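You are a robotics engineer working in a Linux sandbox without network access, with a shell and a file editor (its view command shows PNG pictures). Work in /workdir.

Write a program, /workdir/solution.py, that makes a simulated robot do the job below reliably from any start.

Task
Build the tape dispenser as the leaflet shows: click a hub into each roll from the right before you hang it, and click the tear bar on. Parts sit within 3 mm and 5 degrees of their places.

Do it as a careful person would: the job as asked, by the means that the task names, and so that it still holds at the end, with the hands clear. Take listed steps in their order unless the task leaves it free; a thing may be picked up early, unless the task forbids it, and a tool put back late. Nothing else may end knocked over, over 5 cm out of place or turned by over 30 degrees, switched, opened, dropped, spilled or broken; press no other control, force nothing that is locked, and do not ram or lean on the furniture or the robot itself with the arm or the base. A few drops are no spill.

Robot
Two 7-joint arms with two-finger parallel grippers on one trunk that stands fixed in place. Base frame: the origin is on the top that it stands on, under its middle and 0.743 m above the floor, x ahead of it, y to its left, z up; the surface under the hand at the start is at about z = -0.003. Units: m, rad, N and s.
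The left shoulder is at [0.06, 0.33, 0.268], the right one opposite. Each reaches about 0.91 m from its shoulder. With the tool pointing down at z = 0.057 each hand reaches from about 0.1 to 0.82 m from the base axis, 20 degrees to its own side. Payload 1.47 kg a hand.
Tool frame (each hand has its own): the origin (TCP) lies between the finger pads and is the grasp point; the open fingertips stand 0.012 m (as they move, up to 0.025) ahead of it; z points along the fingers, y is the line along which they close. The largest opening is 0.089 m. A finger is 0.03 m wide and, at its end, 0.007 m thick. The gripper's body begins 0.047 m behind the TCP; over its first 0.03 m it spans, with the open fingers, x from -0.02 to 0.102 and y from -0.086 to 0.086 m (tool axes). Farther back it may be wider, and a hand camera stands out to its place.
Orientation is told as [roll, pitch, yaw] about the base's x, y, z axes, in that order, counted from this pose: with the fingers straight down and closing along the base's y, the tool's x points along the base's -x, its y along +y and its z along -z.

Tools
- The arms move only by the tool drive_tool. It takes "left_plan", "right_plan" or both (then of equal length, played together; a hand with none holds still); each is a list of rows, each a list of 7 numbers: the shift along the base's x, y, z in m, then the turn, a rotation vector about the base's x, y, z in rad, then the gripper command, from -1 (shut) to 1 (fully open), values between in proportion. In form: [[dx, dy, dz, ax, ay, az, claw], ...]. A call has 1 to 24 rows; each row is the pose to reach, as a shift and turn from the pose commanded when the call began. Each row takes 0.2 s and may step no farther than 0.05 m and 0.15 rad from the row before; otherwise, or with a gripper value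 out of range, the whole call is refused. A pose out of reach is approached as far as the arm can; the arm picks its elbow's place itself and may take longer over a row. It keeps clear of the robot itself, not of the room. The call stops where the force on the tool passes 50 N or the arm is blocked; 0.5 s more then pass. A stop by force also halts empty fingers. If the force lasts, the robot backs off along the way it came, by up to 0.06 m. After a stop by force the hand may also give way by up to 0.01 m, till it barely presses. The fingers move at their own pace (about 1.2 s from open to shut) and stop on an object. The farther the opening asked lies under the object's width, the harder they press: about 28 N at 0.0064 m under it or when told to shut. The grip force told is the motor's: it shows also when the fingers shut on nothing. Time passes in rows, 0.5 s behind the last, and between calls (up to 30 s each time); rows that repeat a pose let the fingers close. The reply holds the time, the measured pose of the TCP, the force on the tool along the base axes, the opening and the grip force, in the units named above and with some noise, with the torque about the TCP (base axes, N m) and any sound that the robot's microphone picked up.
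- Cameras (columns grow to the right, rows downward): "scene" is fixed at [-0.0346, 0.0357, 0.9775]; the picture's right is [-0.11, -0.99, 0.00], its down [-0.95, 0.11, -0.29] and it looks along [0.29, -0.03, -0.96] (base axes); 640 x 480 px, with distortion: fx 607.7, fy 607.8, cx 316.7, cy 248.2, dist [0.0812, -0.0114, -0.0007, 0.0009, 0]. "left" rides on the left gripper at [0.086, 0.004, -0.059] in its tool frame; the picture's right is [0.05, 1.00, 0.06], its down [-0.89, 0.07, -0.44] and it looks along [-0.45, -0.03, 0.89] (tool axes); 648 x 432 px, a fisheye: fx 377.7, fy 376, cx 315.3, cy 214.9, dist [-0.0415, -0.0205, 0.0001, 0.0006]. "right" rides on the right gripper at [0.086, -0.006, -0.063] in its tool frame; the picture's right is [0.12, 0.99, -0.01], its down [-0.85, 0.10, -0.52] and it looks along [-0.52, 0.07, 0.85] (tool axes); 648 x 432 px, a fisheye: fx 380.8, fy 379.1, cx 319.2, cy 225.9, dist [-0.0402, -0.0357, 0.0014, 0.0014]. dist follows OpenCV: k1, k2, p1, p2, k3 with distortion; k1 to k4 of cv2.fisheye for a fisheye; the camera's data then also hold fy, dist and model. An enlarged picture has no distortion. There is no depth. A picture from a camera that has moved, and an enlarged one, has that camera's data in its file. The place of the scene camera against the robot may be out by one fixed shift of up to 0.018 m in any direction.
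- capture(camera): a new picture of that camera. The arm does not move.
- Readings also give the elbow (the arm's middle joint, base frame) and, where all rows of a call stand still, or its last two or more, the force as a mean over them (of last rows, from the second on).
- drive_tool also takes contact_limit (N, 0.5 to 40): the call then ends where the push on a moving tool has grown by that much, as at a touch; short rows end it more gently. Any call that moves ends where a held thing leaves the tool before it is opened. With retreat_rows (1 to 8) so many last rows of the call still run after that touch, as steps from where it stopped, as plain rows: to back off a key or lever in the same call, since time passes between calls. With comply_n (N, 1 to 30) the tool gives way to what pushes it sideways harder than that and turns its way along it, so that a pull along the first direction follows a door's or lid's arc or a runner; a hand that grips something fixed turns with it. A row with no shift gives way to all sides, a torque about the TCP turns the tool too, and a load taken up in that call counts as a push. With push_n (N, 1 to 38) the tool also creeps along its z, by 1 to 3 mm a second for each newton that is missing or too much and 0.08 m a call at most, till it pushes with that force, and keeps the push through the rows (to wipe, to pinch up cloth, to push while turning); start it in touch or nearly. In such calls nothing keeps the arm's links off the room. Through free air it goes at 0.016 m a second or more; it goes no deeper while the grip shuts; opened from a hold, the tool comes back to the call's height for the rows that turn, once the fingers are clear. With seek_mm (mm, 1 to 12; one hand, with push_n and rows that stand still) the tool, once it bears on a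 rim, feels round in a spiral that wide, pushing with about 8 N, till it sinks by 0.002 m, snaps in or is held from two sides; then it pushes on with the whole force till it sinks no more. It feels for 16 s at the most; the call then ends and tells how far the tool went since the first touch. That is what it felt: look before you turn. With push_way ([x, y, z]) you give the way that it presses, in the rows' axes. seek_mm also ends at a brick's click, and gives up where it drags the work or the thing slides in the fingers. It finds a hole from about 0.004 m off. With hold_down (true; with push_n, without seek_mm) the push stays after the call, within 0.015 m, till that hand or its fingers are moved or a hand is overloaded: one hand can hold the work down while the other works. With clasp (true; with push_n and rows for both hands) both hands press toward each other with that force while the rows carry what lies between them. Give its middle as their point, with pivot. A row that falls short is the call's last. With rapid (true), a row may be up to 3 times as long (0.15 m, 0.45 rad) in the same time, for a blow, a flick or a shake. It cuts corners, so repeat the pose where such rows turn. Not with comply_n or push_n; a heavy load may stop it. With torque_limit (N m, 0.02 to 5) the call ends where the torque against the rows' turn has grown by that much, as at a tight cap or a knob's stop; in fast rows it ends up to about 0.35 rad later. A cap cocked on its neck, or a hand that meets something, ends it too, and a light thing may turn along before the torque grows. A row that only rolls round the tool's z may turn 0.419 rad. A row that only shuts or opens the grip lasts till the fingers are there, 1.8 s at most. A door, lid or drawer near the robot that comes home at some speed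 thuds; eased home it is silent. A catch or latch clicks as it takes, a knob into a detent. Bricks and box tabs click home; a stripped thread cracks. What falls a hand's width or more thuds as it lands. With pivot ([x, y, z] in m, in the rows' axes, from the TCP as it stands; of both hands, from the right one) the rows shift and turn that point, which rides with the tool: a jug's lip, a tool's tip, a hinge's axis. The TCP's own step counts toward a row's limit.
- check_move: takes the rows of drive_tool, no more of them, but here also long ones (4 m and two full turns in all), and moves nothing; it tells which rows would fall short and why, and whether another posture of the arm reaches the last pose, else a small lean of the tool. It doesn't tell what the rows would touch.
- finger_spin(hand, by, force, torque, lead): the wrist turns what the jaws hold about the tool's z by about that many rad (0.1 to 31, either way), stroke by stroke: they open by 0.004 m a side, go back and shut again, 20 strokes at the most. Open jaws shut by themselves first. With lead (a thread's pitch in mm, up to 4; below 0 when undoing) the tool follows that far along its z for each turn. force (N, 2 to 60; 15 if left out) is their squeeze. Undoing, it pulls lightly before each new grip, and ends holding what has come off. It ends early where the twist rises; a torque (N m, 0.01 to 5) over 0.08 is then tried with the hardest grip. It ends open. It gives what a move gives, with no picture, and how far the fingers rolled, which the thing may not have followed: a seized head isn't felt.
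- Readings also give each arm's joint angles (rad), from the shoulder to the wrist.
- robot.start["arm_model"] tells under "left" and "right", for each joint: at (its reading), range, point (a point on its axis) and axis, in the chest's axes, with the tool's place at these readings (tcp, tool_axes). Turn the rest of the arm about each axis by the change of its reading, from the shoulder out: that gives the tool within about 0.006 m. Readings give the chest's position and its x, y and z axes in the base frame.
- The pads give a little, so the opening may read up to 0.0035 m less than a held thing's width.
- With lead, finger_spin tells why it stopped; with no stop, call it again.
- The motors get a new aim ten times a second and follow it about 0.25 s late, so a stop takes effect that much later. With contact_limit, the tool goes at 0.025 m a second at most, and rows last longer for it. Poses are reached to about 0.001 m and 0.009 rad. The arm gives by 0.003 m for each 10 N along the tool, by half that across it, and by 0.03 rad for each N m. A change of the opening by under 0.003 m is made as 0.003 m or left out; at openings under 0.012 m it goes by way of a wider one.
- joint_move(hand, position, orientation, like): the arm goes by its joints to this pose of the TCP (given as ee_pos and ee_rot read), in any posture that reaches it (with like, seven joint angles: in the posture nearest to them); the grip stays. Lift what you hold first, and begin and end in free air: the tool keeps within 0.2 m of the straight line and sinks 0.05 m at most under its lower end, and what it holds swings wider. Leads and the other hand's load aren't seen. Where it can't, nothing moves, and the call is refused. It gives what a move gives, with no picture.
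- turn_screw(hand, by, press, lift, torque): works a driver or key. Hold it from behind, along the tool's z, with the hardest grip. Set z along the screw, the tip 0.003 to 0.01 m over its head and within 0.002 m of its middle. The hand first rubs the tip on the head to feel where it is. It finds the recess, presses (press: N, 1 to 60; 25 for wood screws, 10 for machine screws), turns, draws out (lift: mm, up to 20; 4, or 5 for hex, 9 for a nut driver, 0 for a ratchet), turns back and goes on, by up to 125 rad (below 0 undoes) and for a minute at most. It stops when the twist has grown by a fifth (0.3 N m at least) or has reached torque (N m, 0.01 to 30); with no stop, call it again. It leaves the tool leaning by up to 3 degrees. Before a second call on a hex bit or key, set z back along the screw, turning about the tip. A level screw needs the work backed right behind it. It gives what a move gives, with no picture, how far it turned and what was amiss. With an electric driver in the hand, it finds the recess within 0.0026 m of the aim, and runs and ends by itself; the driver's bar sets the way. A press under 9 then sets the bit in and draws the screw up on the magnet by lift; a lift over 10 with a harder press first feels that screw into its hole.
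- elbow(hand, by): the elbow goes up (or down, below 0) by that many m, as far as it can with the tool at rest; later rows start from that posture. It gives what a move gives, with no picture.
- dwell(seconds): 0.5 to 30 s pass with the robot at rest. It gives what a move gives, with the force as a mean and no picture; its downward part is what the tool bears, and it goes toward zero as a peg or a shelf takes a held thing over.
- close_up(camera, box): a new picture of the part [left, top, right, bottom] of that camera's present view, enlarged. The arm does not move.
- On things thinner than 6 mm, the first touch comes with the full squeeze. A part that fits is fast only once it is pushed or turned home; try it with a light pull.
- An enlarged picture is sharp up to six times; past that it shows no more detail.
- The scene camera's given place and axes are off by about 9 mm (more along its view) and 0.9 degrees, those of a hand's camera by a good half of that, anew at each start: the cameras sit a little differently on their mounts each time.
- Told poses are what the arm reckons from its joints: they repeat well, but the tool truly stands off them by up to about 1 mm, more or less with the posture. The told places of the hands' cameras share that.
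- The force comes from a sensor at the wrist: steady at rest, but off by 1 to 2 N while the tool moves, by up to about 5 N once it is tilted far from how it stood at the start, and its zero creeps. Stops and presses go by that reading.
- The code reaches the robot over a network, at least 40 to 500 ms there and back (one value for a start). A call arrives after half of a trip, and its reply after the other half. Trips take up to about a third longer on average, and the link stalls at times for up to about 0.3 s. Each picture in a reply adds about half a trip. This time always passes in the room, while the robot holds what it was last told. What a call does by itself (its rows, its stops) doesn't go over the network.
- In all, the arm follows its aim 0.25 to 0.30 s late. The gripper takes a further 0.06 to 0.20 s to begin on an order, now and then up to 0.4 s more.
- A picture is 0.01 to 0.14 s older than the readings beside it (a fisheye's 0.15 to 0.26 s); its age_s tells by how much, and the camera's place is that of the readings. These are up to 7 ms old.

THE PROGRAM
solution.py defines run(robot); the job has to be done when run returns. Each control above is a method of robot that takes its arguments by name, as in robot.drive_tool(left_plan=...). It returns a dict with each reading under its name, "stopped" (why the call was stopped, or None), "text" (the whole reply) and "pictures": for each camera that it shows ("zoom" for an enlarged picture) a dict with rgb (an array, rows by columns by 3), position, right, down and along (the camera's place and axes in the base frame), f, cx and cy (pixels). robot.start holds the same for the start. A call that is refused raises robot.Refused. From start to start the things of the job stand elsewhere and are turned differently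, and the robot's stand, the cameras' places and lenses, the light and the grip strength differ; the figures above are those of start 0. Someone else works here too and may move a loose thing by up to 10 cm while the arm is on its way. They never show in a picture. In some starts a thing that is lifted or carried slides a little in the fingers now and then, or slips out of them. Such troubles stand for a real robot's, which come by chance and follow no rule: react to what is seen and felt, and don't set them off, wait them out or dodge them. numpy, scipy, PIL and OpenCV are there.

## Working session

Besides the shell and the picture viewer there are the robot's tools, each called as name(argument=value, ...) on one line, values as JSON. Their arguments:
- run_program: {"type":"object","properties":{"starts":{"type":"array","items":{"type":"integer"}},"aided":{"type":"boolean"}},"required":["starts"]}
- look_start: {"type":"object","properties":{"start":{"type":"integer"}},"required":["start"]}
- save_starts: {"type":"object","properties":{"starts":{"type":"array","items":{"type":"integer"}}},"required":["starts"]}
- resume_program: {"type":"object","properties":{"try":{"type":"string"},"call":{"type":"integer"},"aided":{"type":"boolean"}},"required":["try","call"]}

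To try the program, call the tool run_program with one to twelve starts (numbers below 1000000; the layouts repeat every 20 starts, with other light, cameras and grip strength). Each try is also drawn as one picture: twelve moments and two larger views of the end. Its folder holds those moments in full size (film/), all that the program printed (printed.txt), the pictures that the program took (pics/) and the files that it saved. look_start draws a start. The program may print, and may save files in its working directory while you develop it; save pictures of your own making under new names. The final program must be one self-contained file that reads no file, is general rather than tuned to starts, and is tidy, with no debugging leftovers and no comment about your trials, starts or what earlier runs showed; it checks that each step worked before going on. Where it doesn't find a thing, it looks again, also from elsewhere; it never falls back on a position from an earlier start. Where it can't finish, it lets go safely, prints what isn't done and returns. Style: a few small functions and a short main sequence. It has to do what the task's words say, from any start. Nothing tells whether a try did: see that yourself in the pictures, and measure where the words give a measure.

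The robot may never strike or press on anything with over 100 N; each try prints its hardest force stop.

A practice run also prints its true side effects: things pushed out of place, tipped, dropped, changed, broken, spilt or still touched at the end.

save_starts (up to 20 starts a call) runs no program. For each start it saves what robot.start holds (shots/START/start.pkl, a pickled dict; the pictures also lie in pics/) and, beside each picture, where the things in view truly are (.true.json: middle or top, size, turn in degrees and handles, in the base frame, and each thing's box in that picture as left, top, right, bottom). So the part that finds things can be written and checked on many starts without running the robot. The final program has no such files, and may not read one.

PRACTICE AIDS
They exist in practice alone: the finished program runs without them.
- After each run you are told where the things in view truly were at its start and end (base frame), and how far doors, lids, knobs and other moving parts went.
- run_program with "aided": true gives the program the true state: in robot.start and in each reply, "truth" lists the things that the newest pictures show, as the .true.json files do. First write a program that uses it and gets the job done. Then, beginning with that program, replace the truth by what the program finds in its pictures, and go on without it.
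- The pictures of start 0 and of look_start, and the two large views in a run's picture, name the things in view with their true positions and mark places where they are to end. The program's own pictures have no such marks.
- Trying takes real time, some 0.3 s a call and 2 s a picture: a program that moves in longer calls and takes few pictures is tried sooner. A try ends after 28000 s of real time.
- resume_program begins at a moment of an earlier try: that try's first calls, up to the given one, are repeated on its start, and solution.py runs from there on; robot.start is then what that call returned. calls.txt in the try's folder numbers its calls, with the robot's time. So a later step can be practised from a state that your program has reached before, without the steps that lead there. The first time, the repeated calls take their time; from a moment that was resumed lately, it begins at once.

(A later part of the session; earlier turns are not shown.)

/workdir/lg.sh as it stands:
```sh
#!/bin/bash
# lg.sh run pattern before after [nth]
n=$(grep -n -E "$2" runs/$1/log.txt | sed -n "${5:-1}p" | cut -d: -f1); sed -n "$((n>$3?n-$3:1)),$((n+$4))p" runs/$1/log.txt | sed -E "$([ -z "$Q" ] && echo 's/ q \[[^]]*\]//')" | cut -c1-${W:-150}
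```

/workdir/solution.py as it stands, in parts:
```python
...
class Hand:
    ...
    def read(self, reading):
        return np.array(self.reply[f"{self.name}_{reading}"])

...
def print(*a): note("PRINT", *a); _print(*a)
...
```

run_program(starts=[301,323,324,305,327,310,331,316,317,318])

```text
start 301: the program ran to its end; ended at 1073 s after 503 calls; force stops 0; side effects: none; picture: runs/046_start301/film.png
truly, at the start (base frame, m): tape dispenser base middle [0.191, -0.132, 0.018], turned 164.0 degrees; side plate middle [0.392, 0.197, 0.038], turned 83.0 degrees; side plate middle [0.385, 0.123, 0.038], turned 69.0 degrees; side plate middle [0.388, 0.075, 0.038], turned 83.0 degrees; side plate middle [0.389, 0.043, 0.038], turned 83.0 degrees; guide roller middle [0.306, 0.13, 0.016], turned 173.0 degrees; yellow reflective tape roll middle [0.214, -0.323, 0.04], turned -3.0 degrees; silver reflective tape roll middle [0.333, -0.331, 0.04], turned -4.0 degrees; tear bar middle [0.258, 0.136, 0.014], turned 69.0 degrees; tape hub middle [0.327, -0.438, 0.027], turned -4.0 degrees; tape hub middle [0.209, -0.431, 0.027], turned -4.0 degrees; tape dispenser leaflet middle [0.552, -0.162, 0.126], turned -93.0 degrees; reflective tape tray middle [0.271, -0.383, 0.012], turned -94.0 degrees; dispenser parts tray middle [0.332, 0.127, 0.006], turned -97.0 degrees
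truly, at the end (base frame, m): tape dispenser base middle [0.191, -0.132, 0.018], turned 164.0 degrees; side plate middle [0.244, -0.188, 0.039], turned 164.0 degrees; side plate middle [0.159, -0.164, 0.039], turned 164.0 degrees; side plate middle [0.117, -0.153, 0.039], turned -16.0 degrees; side plate middle [0.202, -0.176, 0.039], turned 164.0 degrees; guide roller middle [0.2, -0.101, 0.034], turned -106.0 degrees; yellow reflective tape roll middle [0.225, -0.182, 0.063], turned 74.0 degrees; silver reflective tape roll middle [0.141, -0.159, 0.063], turned -106.0 degrees; tear bar middle [0.211, -0.061, 0.027], turned 164.0 degrees; tape hub middle [0.223, -0.182, 0.063], turned -106.0 degrees; tape hub middle [0.138, -0.158, 0.063], turned 74.0 degrees; reflective tape tray middle [0.271, -0.383, 0.012], turned -94.0 degrees; dispenser parts tray middle [0.332, 0.127, 0.006], turned -97.0 degrees; tape dispenser leaflet middle [0.552, -0.162, 0.126], turned -93.0 degrees; small orange t-shirt middle [0.353, 0.45, 0.029], its own corners (two of the hem, then the upper outer ends) [[0.269, 0.446, 0.0], [0.339, 0.455, -0.001], [0.384, 0.34, -0.002], [0.306, 0.531, -0.002]], the middle of its top edge [0.426, 0.413, 0.002], 20% lying open; ironing tub middle [0.435, 0.426, 0.035], turned -98.0 degrees
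Setback: the hub does not click in from this side.
The tape dispenser is built.
real 1682 cpu 166

start 323: the program ran to its end; ended at 796 s after 432 calls; force stops 0; side effects: none; picture: runs/046_start323/film.png
truly, at the start (base frame, m): tape dispenser base middle [0.252, 0.049, 0.015], turned -84.0 degrees; side plate middle [0.498, 0.304, 0.033], turned 71.0 degrees; side plate middle [0.479, 0.281, 0.033], turned 59.0 degrees; side plate middle [0.468, 0.215, 0.033], turned 71.0 degrees; side plate middle [0.453, 0.171, 0.033], turned 71.0 degrees; guide roller middle [0.395, 0.265, 0.013], turned 161.0 degrees; silver reflective tape roll middle [0.334, -0.187, 0.036], turned 173.0 degrees; yellow reflective tape roll middle [0.226, -0.174, 0.036], turned 172.0 degrees; tear bar middle [0.347, 0.292, 0.012], turned 83.0 degrees; tape hub middle [0.322, -0.285, 0.023], turned 173.0 degrees; tape hub middle [0.213, -0.271, 0.023], turned 173.0 degrees; dispenser parts tray middle [0.418, 0.257, 0.005], turned -109.0 degrees; tape dispenser leaflet middle [0.603, 0.008, 0.125], turned -104.0 degrees; reflective tape tray middle [0.273, -0.231, 0.009], turned -97.0 degrees
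truly, at the end (base frame, m): tape dispenser base middle [0.252, 0.049, 0.015], turned -84.0 degrees; side plate middle [0.29, 0.033, 0.034], turned -84.0 degrees; side plate middle [0.286, 0.073, 0.034], turned -84.0 degrees; side plate middle [0.294, -0.007, 0.034], turned 95.0 degrees; side plate middle [0.282, 0.113, 0.034], turned 96.0 degrees; guide roller middle [0.222, 0.047, 0.03], turned 6.0 degrees; silver reflective tape roll middle [0.284, 0.096, 0.056], turned 6.0 degrees; yellow reflective tape roll middle [0.291, 0.014, 0.056], turned 6.0 degrees; tear bar middle [0.184, 0.043, 0.023], turned 96.0 degrees; tape hub middle [0.284, 0.093, 0.056], turned -174.0 degrees; tape hub middle [0.292, 0.012, 0.056], turned 6.0 degrees; reflective tape tray middle [0.273, -0.231, 0.009], turned -97.0 degrees; dispenser parts tray middle [0.418, 0.257, 0.005], turned -109.0 degrees; tape dispenser leaflet middle [0.603, 0.008, 0.125], turned -104.0 degrees; small orange t-shirt middle [0.457, 0.578, 0.028], its own corners (two of the hem, then the upper outer ends) [[0.373, 0.585, -0.001], [0.444, 0.585, -0.002], [0.474, 0.466, -0.003], [0.42, 0.664, -0.003]], the middle of its top edge [0.524, 0.533, 0.001], 20% lying open
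Setback: the tear bar is not where it was.
Setback: the hub does not click in from this side.
The tape dispenser is built.
real 1291 cpu 148

start 324: the program ran to its end; ended at 780 s after 405 calls; force stops 0; side effects: none; picture: runs/046_start324/film.png
truly, at the start (base frame, m): tape dispenser base middle [0.346, 0.104, 0.017], turned 11.0 degrees; side plate middle [0.318, 0.439, 0.035], turned 99.0 degrees; side plate middle [0.348, 0.398, 0.035], turned 93.0 degrees; side plate middle [0.351, 0.335, 0.035], turned -83.0 degrees; side plate middle [0.358, 0.288, 0.035], turned 98.0 degrees; guide roller middle [0.263, 0.346, 0.015], turned 8.0 degrees; silver reflective tape roll middle [0.412, -0.084, 0.037], turned 10.0 degrees; yellow reflective tape roll middle [0.305, -0.103, 0.037], turned 10.0 degrees; tear bar middle [0.217, 0.347, 0.013], turned 105.0 degrees; tape hub middle [0.43, -0.182, 0.025], turned 10.0 degrees; tape hub middle [0.322, -0.2, 0.025], turned 10.0 degrees; tape dispenser leaflet middle [0.578, 0.122, 0.127], turned -80.0 degrees; dispenser parts tray middle [0.287, 0.35, 0.006], turned -82.0 degrees; reflective tape tray middle [0.368, -0.145, 0.011], turned -80.0 degrees; small orange t-shirt middle [0.334, 0.682, 0.029], its own corners (two of the hem, then the upper outer ends) [[0.307, 0.667, -0.001], [0.335, 0.664, -0.001], [0.415, 0.613, -0.001], [0.299, 0.776, -0.001]], the middle of its top edge [0.37, 0.719, 0.0], 20% lying open; ironing tub middle [0.247, 0.664, 0.031], turned -78.0 degrees
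truly, at the end (base frame, m): tape dispenser base middle [0.346, 0.104, 0.017], turned 11.0 degrees; side plate middle [0.28, 0.128, 0.036], turned -169.0 degrees; side plate middle [0.399, 0.151, 0.036], turned 12.0 degrees; side plate middle [0.319, 0.135, 0.036], turned 11.0 degrees; side plate middle [0.36, 0.143, 0.036], turned -169.0 degrees; guide roller middle [0.351, 0.075, 0.032], turned -79.0 degrees; silver reflective tape roll middle [0.298, 0.131, 0.058], turned -79.0 degrees; yellow reflective tape roll middle [0.378, 0.146, 0.058], turned -78.0 degrees; tear bar middle [0.359, 0.037, 0.025], turned 11.0 degrees; tape hub middle [0.38, 0.147, 0.058], turned 101.0 degrees; tape hub middle [0.3, 0.132, 0.058], turned -79.0 degrees; dispenser parts tray middle [0.287, 0.35, 0.006], turned -82.0 degrees; reflective tape tray middle [0.368, -0.144, 0.011], turned -80.0 degrees; tape dispenser leaflet middle [0.578, 0.122, 0.127], turned -80.0 degrees; small orange t-shirt middle [0.334, 0.682, 0.029], its own corners (two of the hem, then the upper outer ends) [[0.307, 0.667, -0.001], [0.335, 0.664, -0.001], [0.415, 0.613, -0.001], [0.299, 0.776, -0.001]], the middle of its top edge [0.37, 0.719, 0.0], 20% lying open; ironing tub middle [0.247, 0.664, 0.031], turned -78.0 degrees
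The tape dispenser is built.
real 1217 cpu 138

start 305: the program ran to its end; ended at 801 s after 398 calls; force stops 0; side effects: none; picture: runs/046_start305/film.png
truly, at the start (base frame, m): tape dispenser base middle [0.355, -0.066, 0.016], turned 104.0 degrees; side plate middle [0.387, 0.277, 0.034], turned 78.0 degrees; side plate middle [0.395, 0.244, 0.034], turned 77.0 degrees; side plate middle [0.385, 0.198, 0.034], turned 77.0 degrees; side plate middle [0.374, 0.153, 0.034], turned 77.0 degrees; guide roller middle [0.307, 0.239, 0.014], turned -13.0 degrees; silver reflective tape roll middle [0.449, -0.216, 0.037], turned 8.0 degrees; yellow reflective tape roll middle [0.342, -0.23, 0.037], turned 8.0 degrees; tear bar middle [0.265, 0.255, 0.013], turned 80.0 degrees; tape hub middle [0.463, -0.313, 0.025], turned 8.0 degrees; tape hub middle [0.356, -0.327, 0.025], turned 8.0 degrees; reflective tape tray middle [0.403, -0.274, 0.011], turned -82.0 degrees; tape dispenser leaflet middle [0.623, -0.011, 0.126], turned -79.0 degrees; dispenser parts tray middle [0.33, 0.234, 0.006], turned -103.0 degrees
truly, at the end (base frame, m): tape dispenser base middle [0.355, -0.066, 0.016], turned 104.0 degrees; side plate middle [0.336, -0.133, 0.035], turned 104.0 degrees; side plate middle [0.306, -0.017, 0.035], turned 105.0 degrees; side plate middle [0.325, -0.095, 0.035], turned -75.0 degrees; side plate middle [0.316, -0.055, 0.035], turned -75.0 degrees; guide roller middle [0.384, -0.058, 0.031], turned -166.0 degrees; silver reflective tape roll middle [0.331, -0.117, 0.057], turned -165.0 degrees; yellow reflective tape roll middle [0.311, -0.038, 0.057], turned 15.0 degrees; tear bar middle [0.421, -0.049, 0.024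], turned 104.0 degrees; tape hub middle [0.31, -0.035, 0.057], turned -165.0 degrees; tape hub middle [0.33, -0.114, 0.057], turned 15.0 degrees; reflective tape tray middle [0.403, -0.274, 0.011], turned -82.0 degrees; dispenser parts tray middle [0.33, 0.234, 0.006], turned -103.0 degrees; tape dispenser leaflet middle [0.623, -0.011, 0.126], turned -79.0 degrees
Setback: the silver roll does not go into its place.
The tape dispenser is built.
real 1338 cpu 145

start 327: the program ran to its end; ended at 831 s after 415 calls; force stops 0; side effects: none; picture: runs/046_start327/film.png
truly, at the start (base frame, m): tape dispenser base middle [0.271, -0.007, 0.021], turned 148.0 degrees; side plate middle [0.462, 0.283, 0.041], turned 78.0 degrees; side plate middle [0.45, 0.255, 0.041], turned 65.0 degrees; side plate middle [0.441, 0.182, 0.041], turned 78.0 degrees; side plate middle [0.429, 0.16, 0.041], turned 75.0 degrees; guide roller middle [0.356, 0.226, 0.019], turned 168.0 degrees; silver reflective tape roll middle [0.354, -0.219, 0.043], turned -5.0 degrees; yellow reflective tape roll middle [0.235, -0.209, 0.043], turned -5.0 degrees; tear bar middle [0.294, 0.211, 0.011], turned -113.0 degrees; tape hub middle [0.345, -0.327, 0.03], turned -5.0 degrees; tape hub middle [0.227, -0.317, 0.03], turned 175.0 degrees; dispenser parts tray middle [0.381, 0.221, 0.009], turned -102.0 degrees; tape dispenser leaflet middle [0.574, -0.063, 0.129], turned -100.0 degrees; reflective tape tray middle [0.29, -0.27, 0.014], turned -95.0 degrees; ironing tub middle [0.506, 0.527, 0.038], turned -102.0 degrees; small orange t-shirt middle [0.592, 0.507, 0.031], its own corners (two of the hem, then the upper outer ends) [[0.561, 0.505, 0.002], [0.586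, 0.491, 0.001], [0.638, 0.411, 0.001], [0.599, 0.608, 0.002]], the middle of its top edge [0.64, 0.527, 0.002], 20% lying open
truly, at the end (base frame, m): tape dispenser base middle [0.271, -0.007, 0.021], turned 148.0 degrees; side plate middle [0.307, -0.075, 0.042], turned 148.0 degrees; side plate middle [0.27, -0.052, 0.042], turned -32.0 degrees; side plate middle [0.195, -0.005, 0.042], turned 148.0 degrees; side plate middle [0.232, -0.028, 0.042], turned 148.0 degrees; guide roller middle [0.289, 0.022, 0.037], turned -122.0 degrees; silver reflective tape roll middle [0.291, -0.064, 0.066], turned 59.0 degrees; yellow reflective tape roll middle [0.216, -0.018, 0.066], turned -122.0 degrees; tear bar middle [0.311, 0.057, 0.029], turned 148.0 degrees; tape hub middle [0.288, -0.063, 0.066], turned 59.0 degrees; tape hub middle [0.214, -0.016, 0.066], turned -122.0 degrees; dispenser parts tray middle [0.381, 0.221, 0.009], turned -102.0 degrees; reflective tape tray middle [0.29, -0.27, 0.014], turned -95.0 degrees; tape dispenser leaflet middle [0.574, -0.063, 0.129], turned -100.0 degrees; ironing tub middle [0.506, 0.527, 0.038], turned -102.0 degrees; small orange t-shirt middle [0.426, 0.556, 0.031], its own corners (two of the hem, then the upper outer ends) [[0.342, 0.558, 0.003], [0.412, 0.562, 0.002], [0.449, 0.445, 0.001], [0.385, 0.64, 0.001]], the middle of its top edge [0.496, 0.514, 0.005], 20% lying open
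The tape dispenser is built.
real 1293 cpu 149

start 310: the program ran to its end; ended at 831 s after 457 calls; force stops 0; side effects: none; picture: runs/046_start310/film.png
truly, at the start (base frame, m): tape dispenser base middle [0.256, -0.089, 0.015], turned -72.0 degrees; side plate middle [0.414, 0.231, 0.034], turned 91.0 degrees; side plate middle [0.403, 0.182, 0.034], turned 82.0 degrees; side plate middle [0.406, 0.096, 0.034], turned 87.0 degrees; side plate middle [0.392, 0.069, 0.034], turned 83.0 degrees; guide roller middle [0.314, 0.152, 0.013], turned 173.0 degrees; yellow reflective tape roll middle [0.242, -0.309, 0.037], turned 2.0 degrees; silver reflective tape roll middle [0.355, -0.306, 0.037], turned 2.0 degrees; tear bar middle [0.262, 0.166, 0.012], turned 94.0 degrees; tape hub middle [0.359, -0.408, 0.024], turned 2.0 degrees; tape hub middle [0.246, -0.411, 0.024], turned 2.0 degrees; tape dispenser leaflet middle [0.583, -0.044, 0.125], turned -94.0 degrees; dispenser parts tray middle [0.339, 0.149, 0.005], turned -97.0 degrees; reflective tape tray middle [0.301, -0.361, 0.01], turned -88.0 degrees; small orange t-shirt middle [0.479, 0.456, 0.028], its own corners (two of the hem, then the upper outer ends) [[0.45, 0.448, -0.002], [0.476, 0.438, -0.003], [0.54, 0.368, -0.003], [0.47, 0.556, -0.002]], the middle of its top edge [0.523, 0.483, -0.002], 20% lying open
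truly, at the end (base frame, m): tape dispenser base middle [0.256, -0.089, 0.015], turned -72.0 degrees; side plate middle [0.297, -0.098, 0.035], turned 108.0 degrees; side plate middle [0.31, -0.137, 0.035], turned 108.0 degrees; side plate middle [0.284, -0.058, 0.035], turned 108.0 degrees; side plate middle [0.272, -0.019, 0.035], turned 108.0 degrees; guide roller middle [0.226, -0.098, 0.031], turned 18.0 degrees; yellow reflective tape roll middle [0.278, -0.036, 0.058], turned -162.0 degrees; silver reflective tape roll middle [0.303, -0.115, 0.058], turned 18.0 degrees; tear bar middle [0.188, -0.111, 0.024], turned 108.0 degrees; tape hub middle [0.279, -0.038, 0.058], turned -162.0 degrees; tape hub middle [0.303, -0.118, 0.058], turned -162.0 degrees; dispenser parts tray middle [0.339, 0.149, 0.005], turned -97.0 degrees; reflective tape tray middle [0.301, -0.361, 0.01], turned -88.0 degrees; small orange t-shirt middle [0.305, 0.466, 0.027], its own corners (two of the hem, then the upper outer ends) [[0.22, 0.457, -0.001], [0.292, 0.468, -0.002], [0.345, 0.358, -0.003], [0.249, 0.55, -0.003]], the middle of its top edge [0.382, 0.436, 0.001], 21% lying open; tape dispenser leaflet middle [0.583, -0.044, 0.125], turned -94.0 degrees; ironing tub middle [0.391, 0.464, 0.035], turned -92.0 degrees
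Setback: the silver roll has slid in the fingers.
The tape dispenser is built.
real 1557 cpu 151

start 331: the program ran to its end; ended at 851 s after 398 calls; force stops 0; side effects: none; picture: runs/046_start331/film.png
truly, at the start (base frame, m): tape dispenser base middle [0.266, -0.099, 0.022], turned 10.0 degrees; side plate middle [0.355, 0.228, 0.041], turned 101.0 degrees; side plate middle [0.375, 0.198, 0.041], turned 91.0 degrees; side plate middle [0.366, 0.128, 0.041], turned 102.0 degrees; side plate middle [0.376, 0.098, 0.041], turned 91.0 degrees; guide roller middle [0.285, 0.172, 0.019], turned -179.0 degrees; silver reflective tape roll middle [0.427, -0.247, 0.043], turned -167.0 degrees; yellow reflective tape roll middle [0.314, -0.273, 0.043], turned -167.0 degrees; tear bar middle [0.236, 0.174, 0.018], turned 86.0 degrees; tape hub middle [0.45, -0.35, 0.03], turned -167.0 degrees; tape hub middle [0.337, -0.375, 0.03], turned -167.0 degrees; reflective tape tray middle [0.382, -0.314, 0.016], turned -77.0 degrees; tape dispenser leaflet middle [0.613, -0.067, 0.13], turned -86.0 degrees; dispenser parts tray middle [0.31, 0.172, 0.011], turned -89.0 degrees
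truly, at the end (base frame, m): tape dispenser base middle [0.266, -0.099, 0.022], turned 10.0 degrees; side plate middle [0.197, -0.073, 0.042], turned -170.0 degrees; side plate middle [0.238, -0.066, 0.042], turned 10.0 degrees; side plate middle [0.281, -0.058, 0.042], turned 10.0 degrees; side plate middle [0.323, -0.051, 0.042], turned -170.0 degrees; guide roller middle [0.272, -0.131, 0.037], turned 100.0 degrees; silver reflective tape roll middle [0.215, -0.07, 0.065], turned 100.0 degrees; yellow reflective tape roll middle [0.3, -0.055, 0.065], turned -80.0 degrees; tear bar middle [0.278, -0.171, 0.03], turned 10.0 degrees; tape hub middle [0.218, -0.069, 0.065], turned 100.0 degrees; tape hub middle [0.302, -0.054, 0.065], turned 100.0 degrees; reflective tape tray middle [0.382, -0.314, 0.016], turned -77.0 degrees; dispenser parts tray middle [0.31, 0.172, 0.011], turned -89.0 degrees; tape dispenser leaflet middle [0.613, -0.067, 0.13], turned -86.0 degrees
The tape dispenser is built.
real 1271 cpu 135

start 316: the program ran to its end; ended at 767 s after 408 calls; force stops 0; side effects: none; picture: runs/046_start316/film.png
truly, at the start (base frame, m): tape dispenser base middle [0.266, 0.018, 0.019], turned -97.0 degrees; side plate middle [0.453, 0.35, 0.038], turned 74.0 degrees; side plate middle [0.44, 0.319, 0.038], turned -106.0 degrees; side plate middle [0.425, 0.258, 0.038], turned 74.0 degrees; side plate middle [0.424, 0.189, 0.038], turned 70.0 degrees; guide roller middle [0.349, 0.305, 0.017], turned 164.0 degrees; silver reflective tape roll middle [0.36, -0.177, 0.04], turned 171.0 degrees; yellow reflective tape roll middle [0.25, -0.16, 0.04], turned 171.0 degrees; tear bar middle [0.303, 0.316, 0.016], turned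 -91.0 degrees; tape hub middle [0.344, -0.277, 0.028], turned -9.0 degrees; tape hub middle [0.233, -0.26, 0.028], turned -9.0 degrees; tape dispenser leaflet middle [0.587, -0.117, 0.129], turned -97.0 degrees; dispenser parts tray middle [0.372, 0.298, 0.008], turned -106.0 degrees; reflective tape tray middle [0.296, -0.221, 0.013], turned -99.0 degrees; small orange t-shirt middle [0.4, 0.618, 0.031], its own corners (two of the hem, then the upper outer ends) [[0.316, 0.616, 0.003], [0.386, 0.624, 0.002], [0.429, 0.508, 0.001], [0.355, 0.7, 0.001]], the middle of its top edge [0.472, 0.58, 0.005], 20% lying open; ironing tub middle [0.482, 0.594, 0.038], turned -99.0 degrees
truly, at the end (base frame, m): tape dispenser base middle [0.266, 0.018, 0.019], turned -96.0 degrees; side plate middle [0.305, 0.035, 0.039], turned -97.0 degrees; side plate middle [0.295, -0.047, 0.039], turned 84.0 degrees; side plate middle [0.3, -0.007, 0.039], turned -97.0 degrees; side plate middle [0.309, 0.076, 0.039], turned 84.0 degrees; guide roller middle [0.235, 0.023, 0.034], turned -6.0 degrees; silver reflective tape roll middle [0.308, 0.058, 0.061], turned -7.0 degrees; yellow reflective tape roll middle [0.298, -0.025, 0.061], turned -7.0 degrees; tear bar middle [0.196, 0.026, 0.027], turned 84.0 degrees; tape hub middle [0.307, 0.055, 0.061], turned 174.0 degrees; tape hub middle [0.298, -0.027, 0.061], turned 174.0 degrees; reflective tape tray middle [0.296, -0.221, 0.013], turned -99.0 degrees; dispenser parts tray middle [0.372, 0.299, 0.008], turned -106.0 degrees; tape dispenser leaflet middle [0.587, -0.117, 0.129], turned -97.0 degrees
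The tape dispenser is built.
real 1203 cpu 146

start 317: the program ran to its end; ended at 916 s after 443 calls; force stops 0; side effects: none; picture: runs/046_start317/film.png
truly, at the start (base frame, m): tape dispenser base middle [0.216, 0.017, 0.015], turned 83.0 degrees; side plate middle [0.45, 0.326, 0.034], turned -95.0 degrees; side plate middle [0.449, 0.257, 0.034], turned 71.0 degrees; side plate middle [0.44, 0.229, 0.034], turned 84.0 degrees; side plate middle [0.435, 0.208, 0.034], turned 85.0 degrees; guide roller middle [0.355, 0.262, 0.013], turned -6.0 degrees; silver reflective tape roll middle [0.347, -0.203, 0.036], turned 173.0 degrees; yellow reflective tape roll middle [0.233, -0.189, 0.036], turned -7.0 degrees; tear bar middle [0.288, 0.273, 0.012], turned 78.0 degrees; tape hub middle [0.334, -0.305, 0.024], turned -7.0 degrees; tape hub middle [0.222, -0.292, 0.024], turned -7.0 degrees; tape dispenser leaflet middle [0.586, -0.127, 0.124], turned -98.0 degrees; dispenser parts tray middle [0.379, 0.259, 0.004], turned -96.0 degrees; reflective tape tray middle [0.284, -0.249, 0.009], turned -97.0 degrees; small orange t-shirt middle [0.421, 0.569, 0.027], its own corners (two of the hem, then the upper outer ends) [[0.337, 0.569, -0.002], [0.407, 0.575, -0.003], [0.446, 0.458, -0.003], [0.378, 0.652, -0.003]], the middle of its top edge [0.491, 0.529, 0.001], 20% lying open; ironing tub middle [0.501, 0.542, 0.034], turned -101.0 degrees
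truly, at the end (base frame, m): tape dispenser base middle [0.216, 0.017, 0.015], turned 83.0 degrees; side plate middle [0.171, -0.041, 0.035], turned -97.0 degrees; side plate middle [0.177, 0.0, 0.035], turned 83.0 degrees; side plate middle [0.181, 0.043, 0.035], turned 83.0 degrees; side plate middle [0.187, 0.083, 0.035], turned 83.0 degrees; guide roller middle [0.247, 0.013, 0.031], turned 173.0 degrees; silver reflective tape roll middle [0.173, -0.023, 0.058], turned 172.0 degrees; yellow reflective tape roll middle [0.183, 0.06, 0.058], turned -8.0 degrees; tear bar middle [0.287, 0.008, 0.023], turned -97.0 degrees; tape hub middle [0.174, -0.021, 0.058], turned -8.0 degrees; tape hub middle [0.184, 0.063, 0.058], turned -8.0 degrees; reflective tape tray middle [0.284, -0.249, 0.009], turned -97.0 degrees; dispenser parts tray middle [0.379, 0.259, 0.004], turned -96.0 degrees; tape dispenser leaflet middle [0.586, -0.127, 0.124], turned -98.0 degrees; small orange t-shirt middle [0.421, 0.569, 0.027], its own corners (two of the hem, then the upper outer ends) [[0.337, 0.569, -0.002], [0.407, 0.575, -0.003], [0.446, 0.458, -0.003], [0.378, 0.652, -0.003]], the middle of its top edge [0.491, 0.529, 0.001], 20% lying open
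Setback: the left hand did not arrive: out of reach.
The tape dispenser is built.
real 1375 cpu 144

start 318: the program ran to its end; ended at 805 s after 419 calls; force stops 0; side effects: none; picture: runs/046_start318/film.png
truly, at the start (base frame, m): tape dispenser base middle [0.304, -0.052, 0.018], turned -81.0 degrees; side plate middle [0.346, 0.326, 0.039], turned -83.0 degrees; side plate middle [0.362, 0.23, 0.039], turned 92.0 degrees; side plate middle [0.37, 0.196, 0.039], turned -80.0 degrees; side plate middle [0.378, 0.166, 0.039], turned 103.0 degrees; guide roller middle [0.269, 0.204, 0.016], turned -169.0 degrees; silver reflective tape roll middle [0.408, -0.241, 0.042], turned -177.0 degrees; yellow reflective tape roll middle [0.284, -0.248, 0.042], turned -177.0 degrees; tear bar middle [0.209, 0.195, 0.014], turned 103.0 degrees; tape hub middle [0.414, -0.354, 0.028], turned -177.0 degrees; tape hub middle [0.289, -0.361, 0.028], turned -177.0 degrees; tape dispenser leaflet middle [0.585, 0.001, 0.125], turned -86.0 degrees; dispenser parts tray middle [0.296, 0.209, 0.006], turned -79.0 degrees; reflective tape tray middle [0.348, -0.304, 0.012], turned -87.0 degrees; small orange t-shirt middle [0.403, 0.535, 0.028], its own corners (two of the hem, then the upper outer ends) [[0.375, 0.522, -0.002], [0.402, 0.517, -0.002], [0.476, 0.457, -0.002], [0.379, 0.632, -0.002]], the middle of its top edge [0.442, 0.568, -0.001], 20% lying open
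truly, at the end (base frame, m): tape dispenser base middle [0.304, -0.052, 0.018], turned -81.0 degrees; side plate middle [0.341, -0.023, 0.04], turned -81.0 degrees; side plate middle [0.348, -0.07, 0.04], turned 98.0 degrees; side plate middle [0.355, -0.114, 0.04], turned -81.0 degrees; side plate middle [0.334, 0.022, 0.04], turned 99.0 degrees; guide roller middle [0.27, -0.058, 0.035], turned -171.0 degrees; silver reflective tape roll middle [0.337, 0.002, 0.065], turned 9.0 degrees; yellow reflective tape roll middle [0.351, -0.089, 0.065], turned 8.0 degrees; tear bar middle [0.226, -0.064, 0.028], turned 99.0 degrees; tape hub middle [0.337, -0.001, 0.065], turned -171.0 degrees; tape hub middle [0.351, -0.091, 0.065], turned 9.0 degrees; dispenser parts tray middle [0.296, 0.209, 0.006], turned -79.0 degrees; reflective tape tray middle [0.348, -0.304, 0.012], turned -87.0 degrees; tape dispenser leaflet middle [0.585, 0.001, 0.125], turned -86.0 degrees; small orange t-shirt middle [0.23, 0.529, 0.028], its own corners (two of the hem, then the upper outer ends) [[0.15, 0.505, -0.001], [0.215, 0.531, -0.002], [0.287, 0.431, -0.002], [0.165, 0.596, -0.002]], the middle of its top edge [0.309, 0.511, 0.002], 20% lying open; ironing tub middle [0.315, 0.527, 0.033], turned -84.0 degrees
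The tape dispenser is built.
real 1270 cpu 146
```

```bash
cd /workdir; cp -r src src_v9; cat > final.sh <<'E'
#!/bin/bash
cat src/[1-9]_*.py | grep -v -E '^\s*note\(' > solution.py
python3 -m py_compile solution.py
E
chmod +x final.sh; ./final.sh; wc -l solution.py; grep -n "note" solution.py; python3 -m pyflakes solution.py 2>&1 | head; awk 'length>115{print FNR": "length": "$0}' solution.py; python3 - <<'E'
import ast,re
s=open('/workdir/solution.py').read(); t=ast.parse(s)
F=[(n.end_lineno-n.lineno+1,n.name) for n in ast.walk(t) if isinstance(n,ast.FunctionDef)]
print(len(F),sorted(F)[::-1][:14])
names={n.name for n in ast.walk(t) if isinstance(n,(ast.FunctionDef,ast.ClassDef))}|{n.id for n in ast.walk(t) if isinstance(n,ast.Name) and isinstance(n.ctx,ast.Store)}|{n.attr for n in ast.walk(t) if isinstance(n,ast.Attribute) and isinstance(n.ctx,ast.Store)}|{a.asname or a.name for n in ast.walk(t) if isinstance(n,(ast.Import,ast.ImportFrom)) for a in n.names}
print([n for n in names if len(re.findall(r'\b'+n+r'\b',s))<2])
E
for n in 305 317; do W=200 ./lg.sh 046_start$n PRINT 9 0 | grep -v -E "view|confirm|fits"; done
```

```text
1681 solution.py
python3.13: No module named pyflakes
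551: 119:         return np.array(slopes).T, *view.edges_near(pixels, normals, reach, self.kind.colour, bonus), tolerance * reach
806: 119:         stages = [now, (first, 0, 1 - first, 0.9, *now[4:]), (1, 0, 0, 0.9, 0, 1.4, 0), (0.5, -0.5, 0, 2.2, 0, 1.4, 0)]
818: 117:         """Comes to the goal exactly, or to a touch. The arm ignores very small moves, so each try takes a run-up."""
923: 120:             return agreement(refine([*self.sights(view, camera, {self.base: Guess(self.base.sized(), 0, 0)}).values()]))
925: 121:         cameras = [Guess(pose(axes=turn(0.006 * way)) @ view.from_world, 0.0003, 0.005) for way in (0 * X, X, Y, -X, -Y)]
930: 120:         fits = [(agreement(sum(self.fit({part: guess}, views, **options).values())), guess.pose()) for guess in guesses]
937: 120:         for count, trial in enumerate([part.pose, *rivals, *[pose(0.005 * way) @ part.pose for way in (X, Y, -X, -Y)]]):
977: 116:         """Searches for the missing parts of a kind: in their cradles, or lying on the table, a tray or the base."""
983: 117:         known = [part.skin() + 0.002 * way for part in self.known(self.base, self.leaflet) for way in (X, Y, -X, -Y)]
984: 125:         for up, level in [(up, np.where(on_base, BASE_HEIGHT, 4)) for up in kind.ups] + [(Z, each) for each in kind.cradles]:
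1158: 120:             return 15 * excess(margin, gaps).sum() + overstep(0.2, gaps.min(), 0.02) + 10 * excess(margin - 0.07, aside)
1173: 121:         return [(self.cost(hand, alike @ hold, opening, part), hand, alike @ hold, alike) for alike in part.alikes(seat)]
1188: 119:             picker, hold, opening = (hand, hand.mate)[grip.passes % 2], grip.tool(part.scale), grip.opening(part.scale)
1194: 125:                 options += [(cost + self.cost(picker, tool, opening, part) + 2.5 * abs(tool[2, 1]), picker, tool, part, grip)
1203: 118:             options.append((0.5 * excess(8, other.distance(points) / MM) + self.prospect(hand, part, own, seat), own))
1230: 117:                   for x, y, pitch, yaw in grid((0.36, 0.3, 0.42), (0, -0.06, 0.06), span(0.85, 0.4), (0, 0.3, -0.3))]
1267: 117:                 hand.sweep([pose(shift + (x, hand.side * y, 0.3), turn(Y * pitch) @ turn(Z * hand.side * y) @ DOWN)])
1287: 131:             self.travel(hand, self.vantage(hand, place, lambda tool: 20 * excess(0.12, norm((tool @ hand.mount)[:3, 3] - before))))
1293: 128:         places = [part.last_place * (1, 1, 0) for part in self.spare(kind) if part.pose is None and part.last_place is not None]
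1300: 123:                 if part.carrier is None and norm(part.pose[:2, 3] - place[:2]) < 0.15 and not self.scrutinise(part, views):
1313: 118:         self.base.update(self.find_base(views, np.arctan2(was[1, 0], was[0, 0]) + span(0.8, 0.07), [self.base.scale]))
1358: 117:                 part.blocker = self.obstacle(part, apply(part.pose @ hold, gripper(round(hand.opening / MM)).points))
1441: 119:         """Notes what has been dropped, and sets down what is held amiss. Afresh, forgets where the loose parts lie."""
1510: 116:                 hand.drive([hand.aim] * 4, push_n=10, push_way=(target.pose[:3, :3] @ -outward).tolist(), **feeling)
1571: 122:         fast = kind is not BAR or self.press(part, self.base, Z) or self.press_on_face(part, self.base, Z, BAR_TOP, 0.007)
172 [(34, 'insert'), (30, 'click_hub_into'), (29, 'find'), (24, '__init__'), (22, 'search'), (21, 'refine'), (21, 'pick'), (20, 'meet'), (20, 'grasp'), (20, 'calibrate'), (19, 'survey'), (19, '__init__'), (18, 'set_in'), (18, 'rim_hits')]
[]
KEYS {'stopped in row 24 (left hand)': "the force on the tool changed by as much as was asked; the commanded pose now lies on the row's line, as far along as the tool got"}
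  #284 l 552.1 [335.6 -113.6 81.3] [-0.335 -0.113 -1.26] F [2.1, 0.9, -0.5] w 73.8 {'contact_limit': 8} stopped in row 24 (left hand): the force on the tool changed by as much as was asked; the comman
SHORT silver roll [-0.608 -2.16 16.3]
  #285 l 553.5 [336.4 -114.6 79.5] [-0.333 -0.122 -1.26] F [1.1, 2.2, 9.6] w 74.5 {'push_n': 10, 'push_way': [0.008883058859100386, 0.003860998994217726, -0.9999530908758034]}
SOUGHT silver roll [-1.84 -2.68 14.5] {}
KEYS {'the left tool went since the first touch': [0.0013, -0.0013, 0.0006]}
  #286 l 570.4 [337.7 -115.6 79.9] [-0.344 -0.119 -1.27] F [-2.1, 1.3, 7.6] w 74.5 {'push_n': 10, 'push_way': [0.008883058859100386, 0.003860998994217726, -0.9999530908758034], 'seek_mm': 3.5} the lef
SOUGHT silver roll [-3.1 -3.59 14.9] {'seek_mm': 3.5}
  #287 l 573.4 [333.8 -112.9 125.9] [-0.349 -0.107 -1.28] F [-0.1, -0.1, -1.6] w 73.8 
PRINT Setback: the silver roll does not go into its place.
  #143 elbow left [0.127 0.355 0.557]
  #144 elbow left [0.127 0.355 0.557]
  #145 elbow left [0.127 0.355 0.557]
  #146 l 313.6 [361.3 202.8 143.4] [0.009 0.021 1.69] F [0.1, -0.4, -0.2] w 87.2 
  #147 elbow left [0.284 0.473 0.403]
  #148 elbow left [0.284 0.473 0.403]
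  #149 elbow left [0.284 0.473 0.403]
KEYS {'left hand out of reach, approached as far as the arm can': 'row 2 (row 2: joint 6, 7 at its end (1 is at the shoulder); short by 0.01 m and 0.105 rad)'}
  #150 l 318.2 [365.7 206.4 142.8] [0 0.01 1.58] F [0.0, -0.4, -0.1] w 87.2  left hand out of reach, approached as far as the arm can: row 2 (row 2: joint 6, 7 at its end (1 is at the shoulder); short
PRINT Setback: the left hand did not arrive: out of reach.
```

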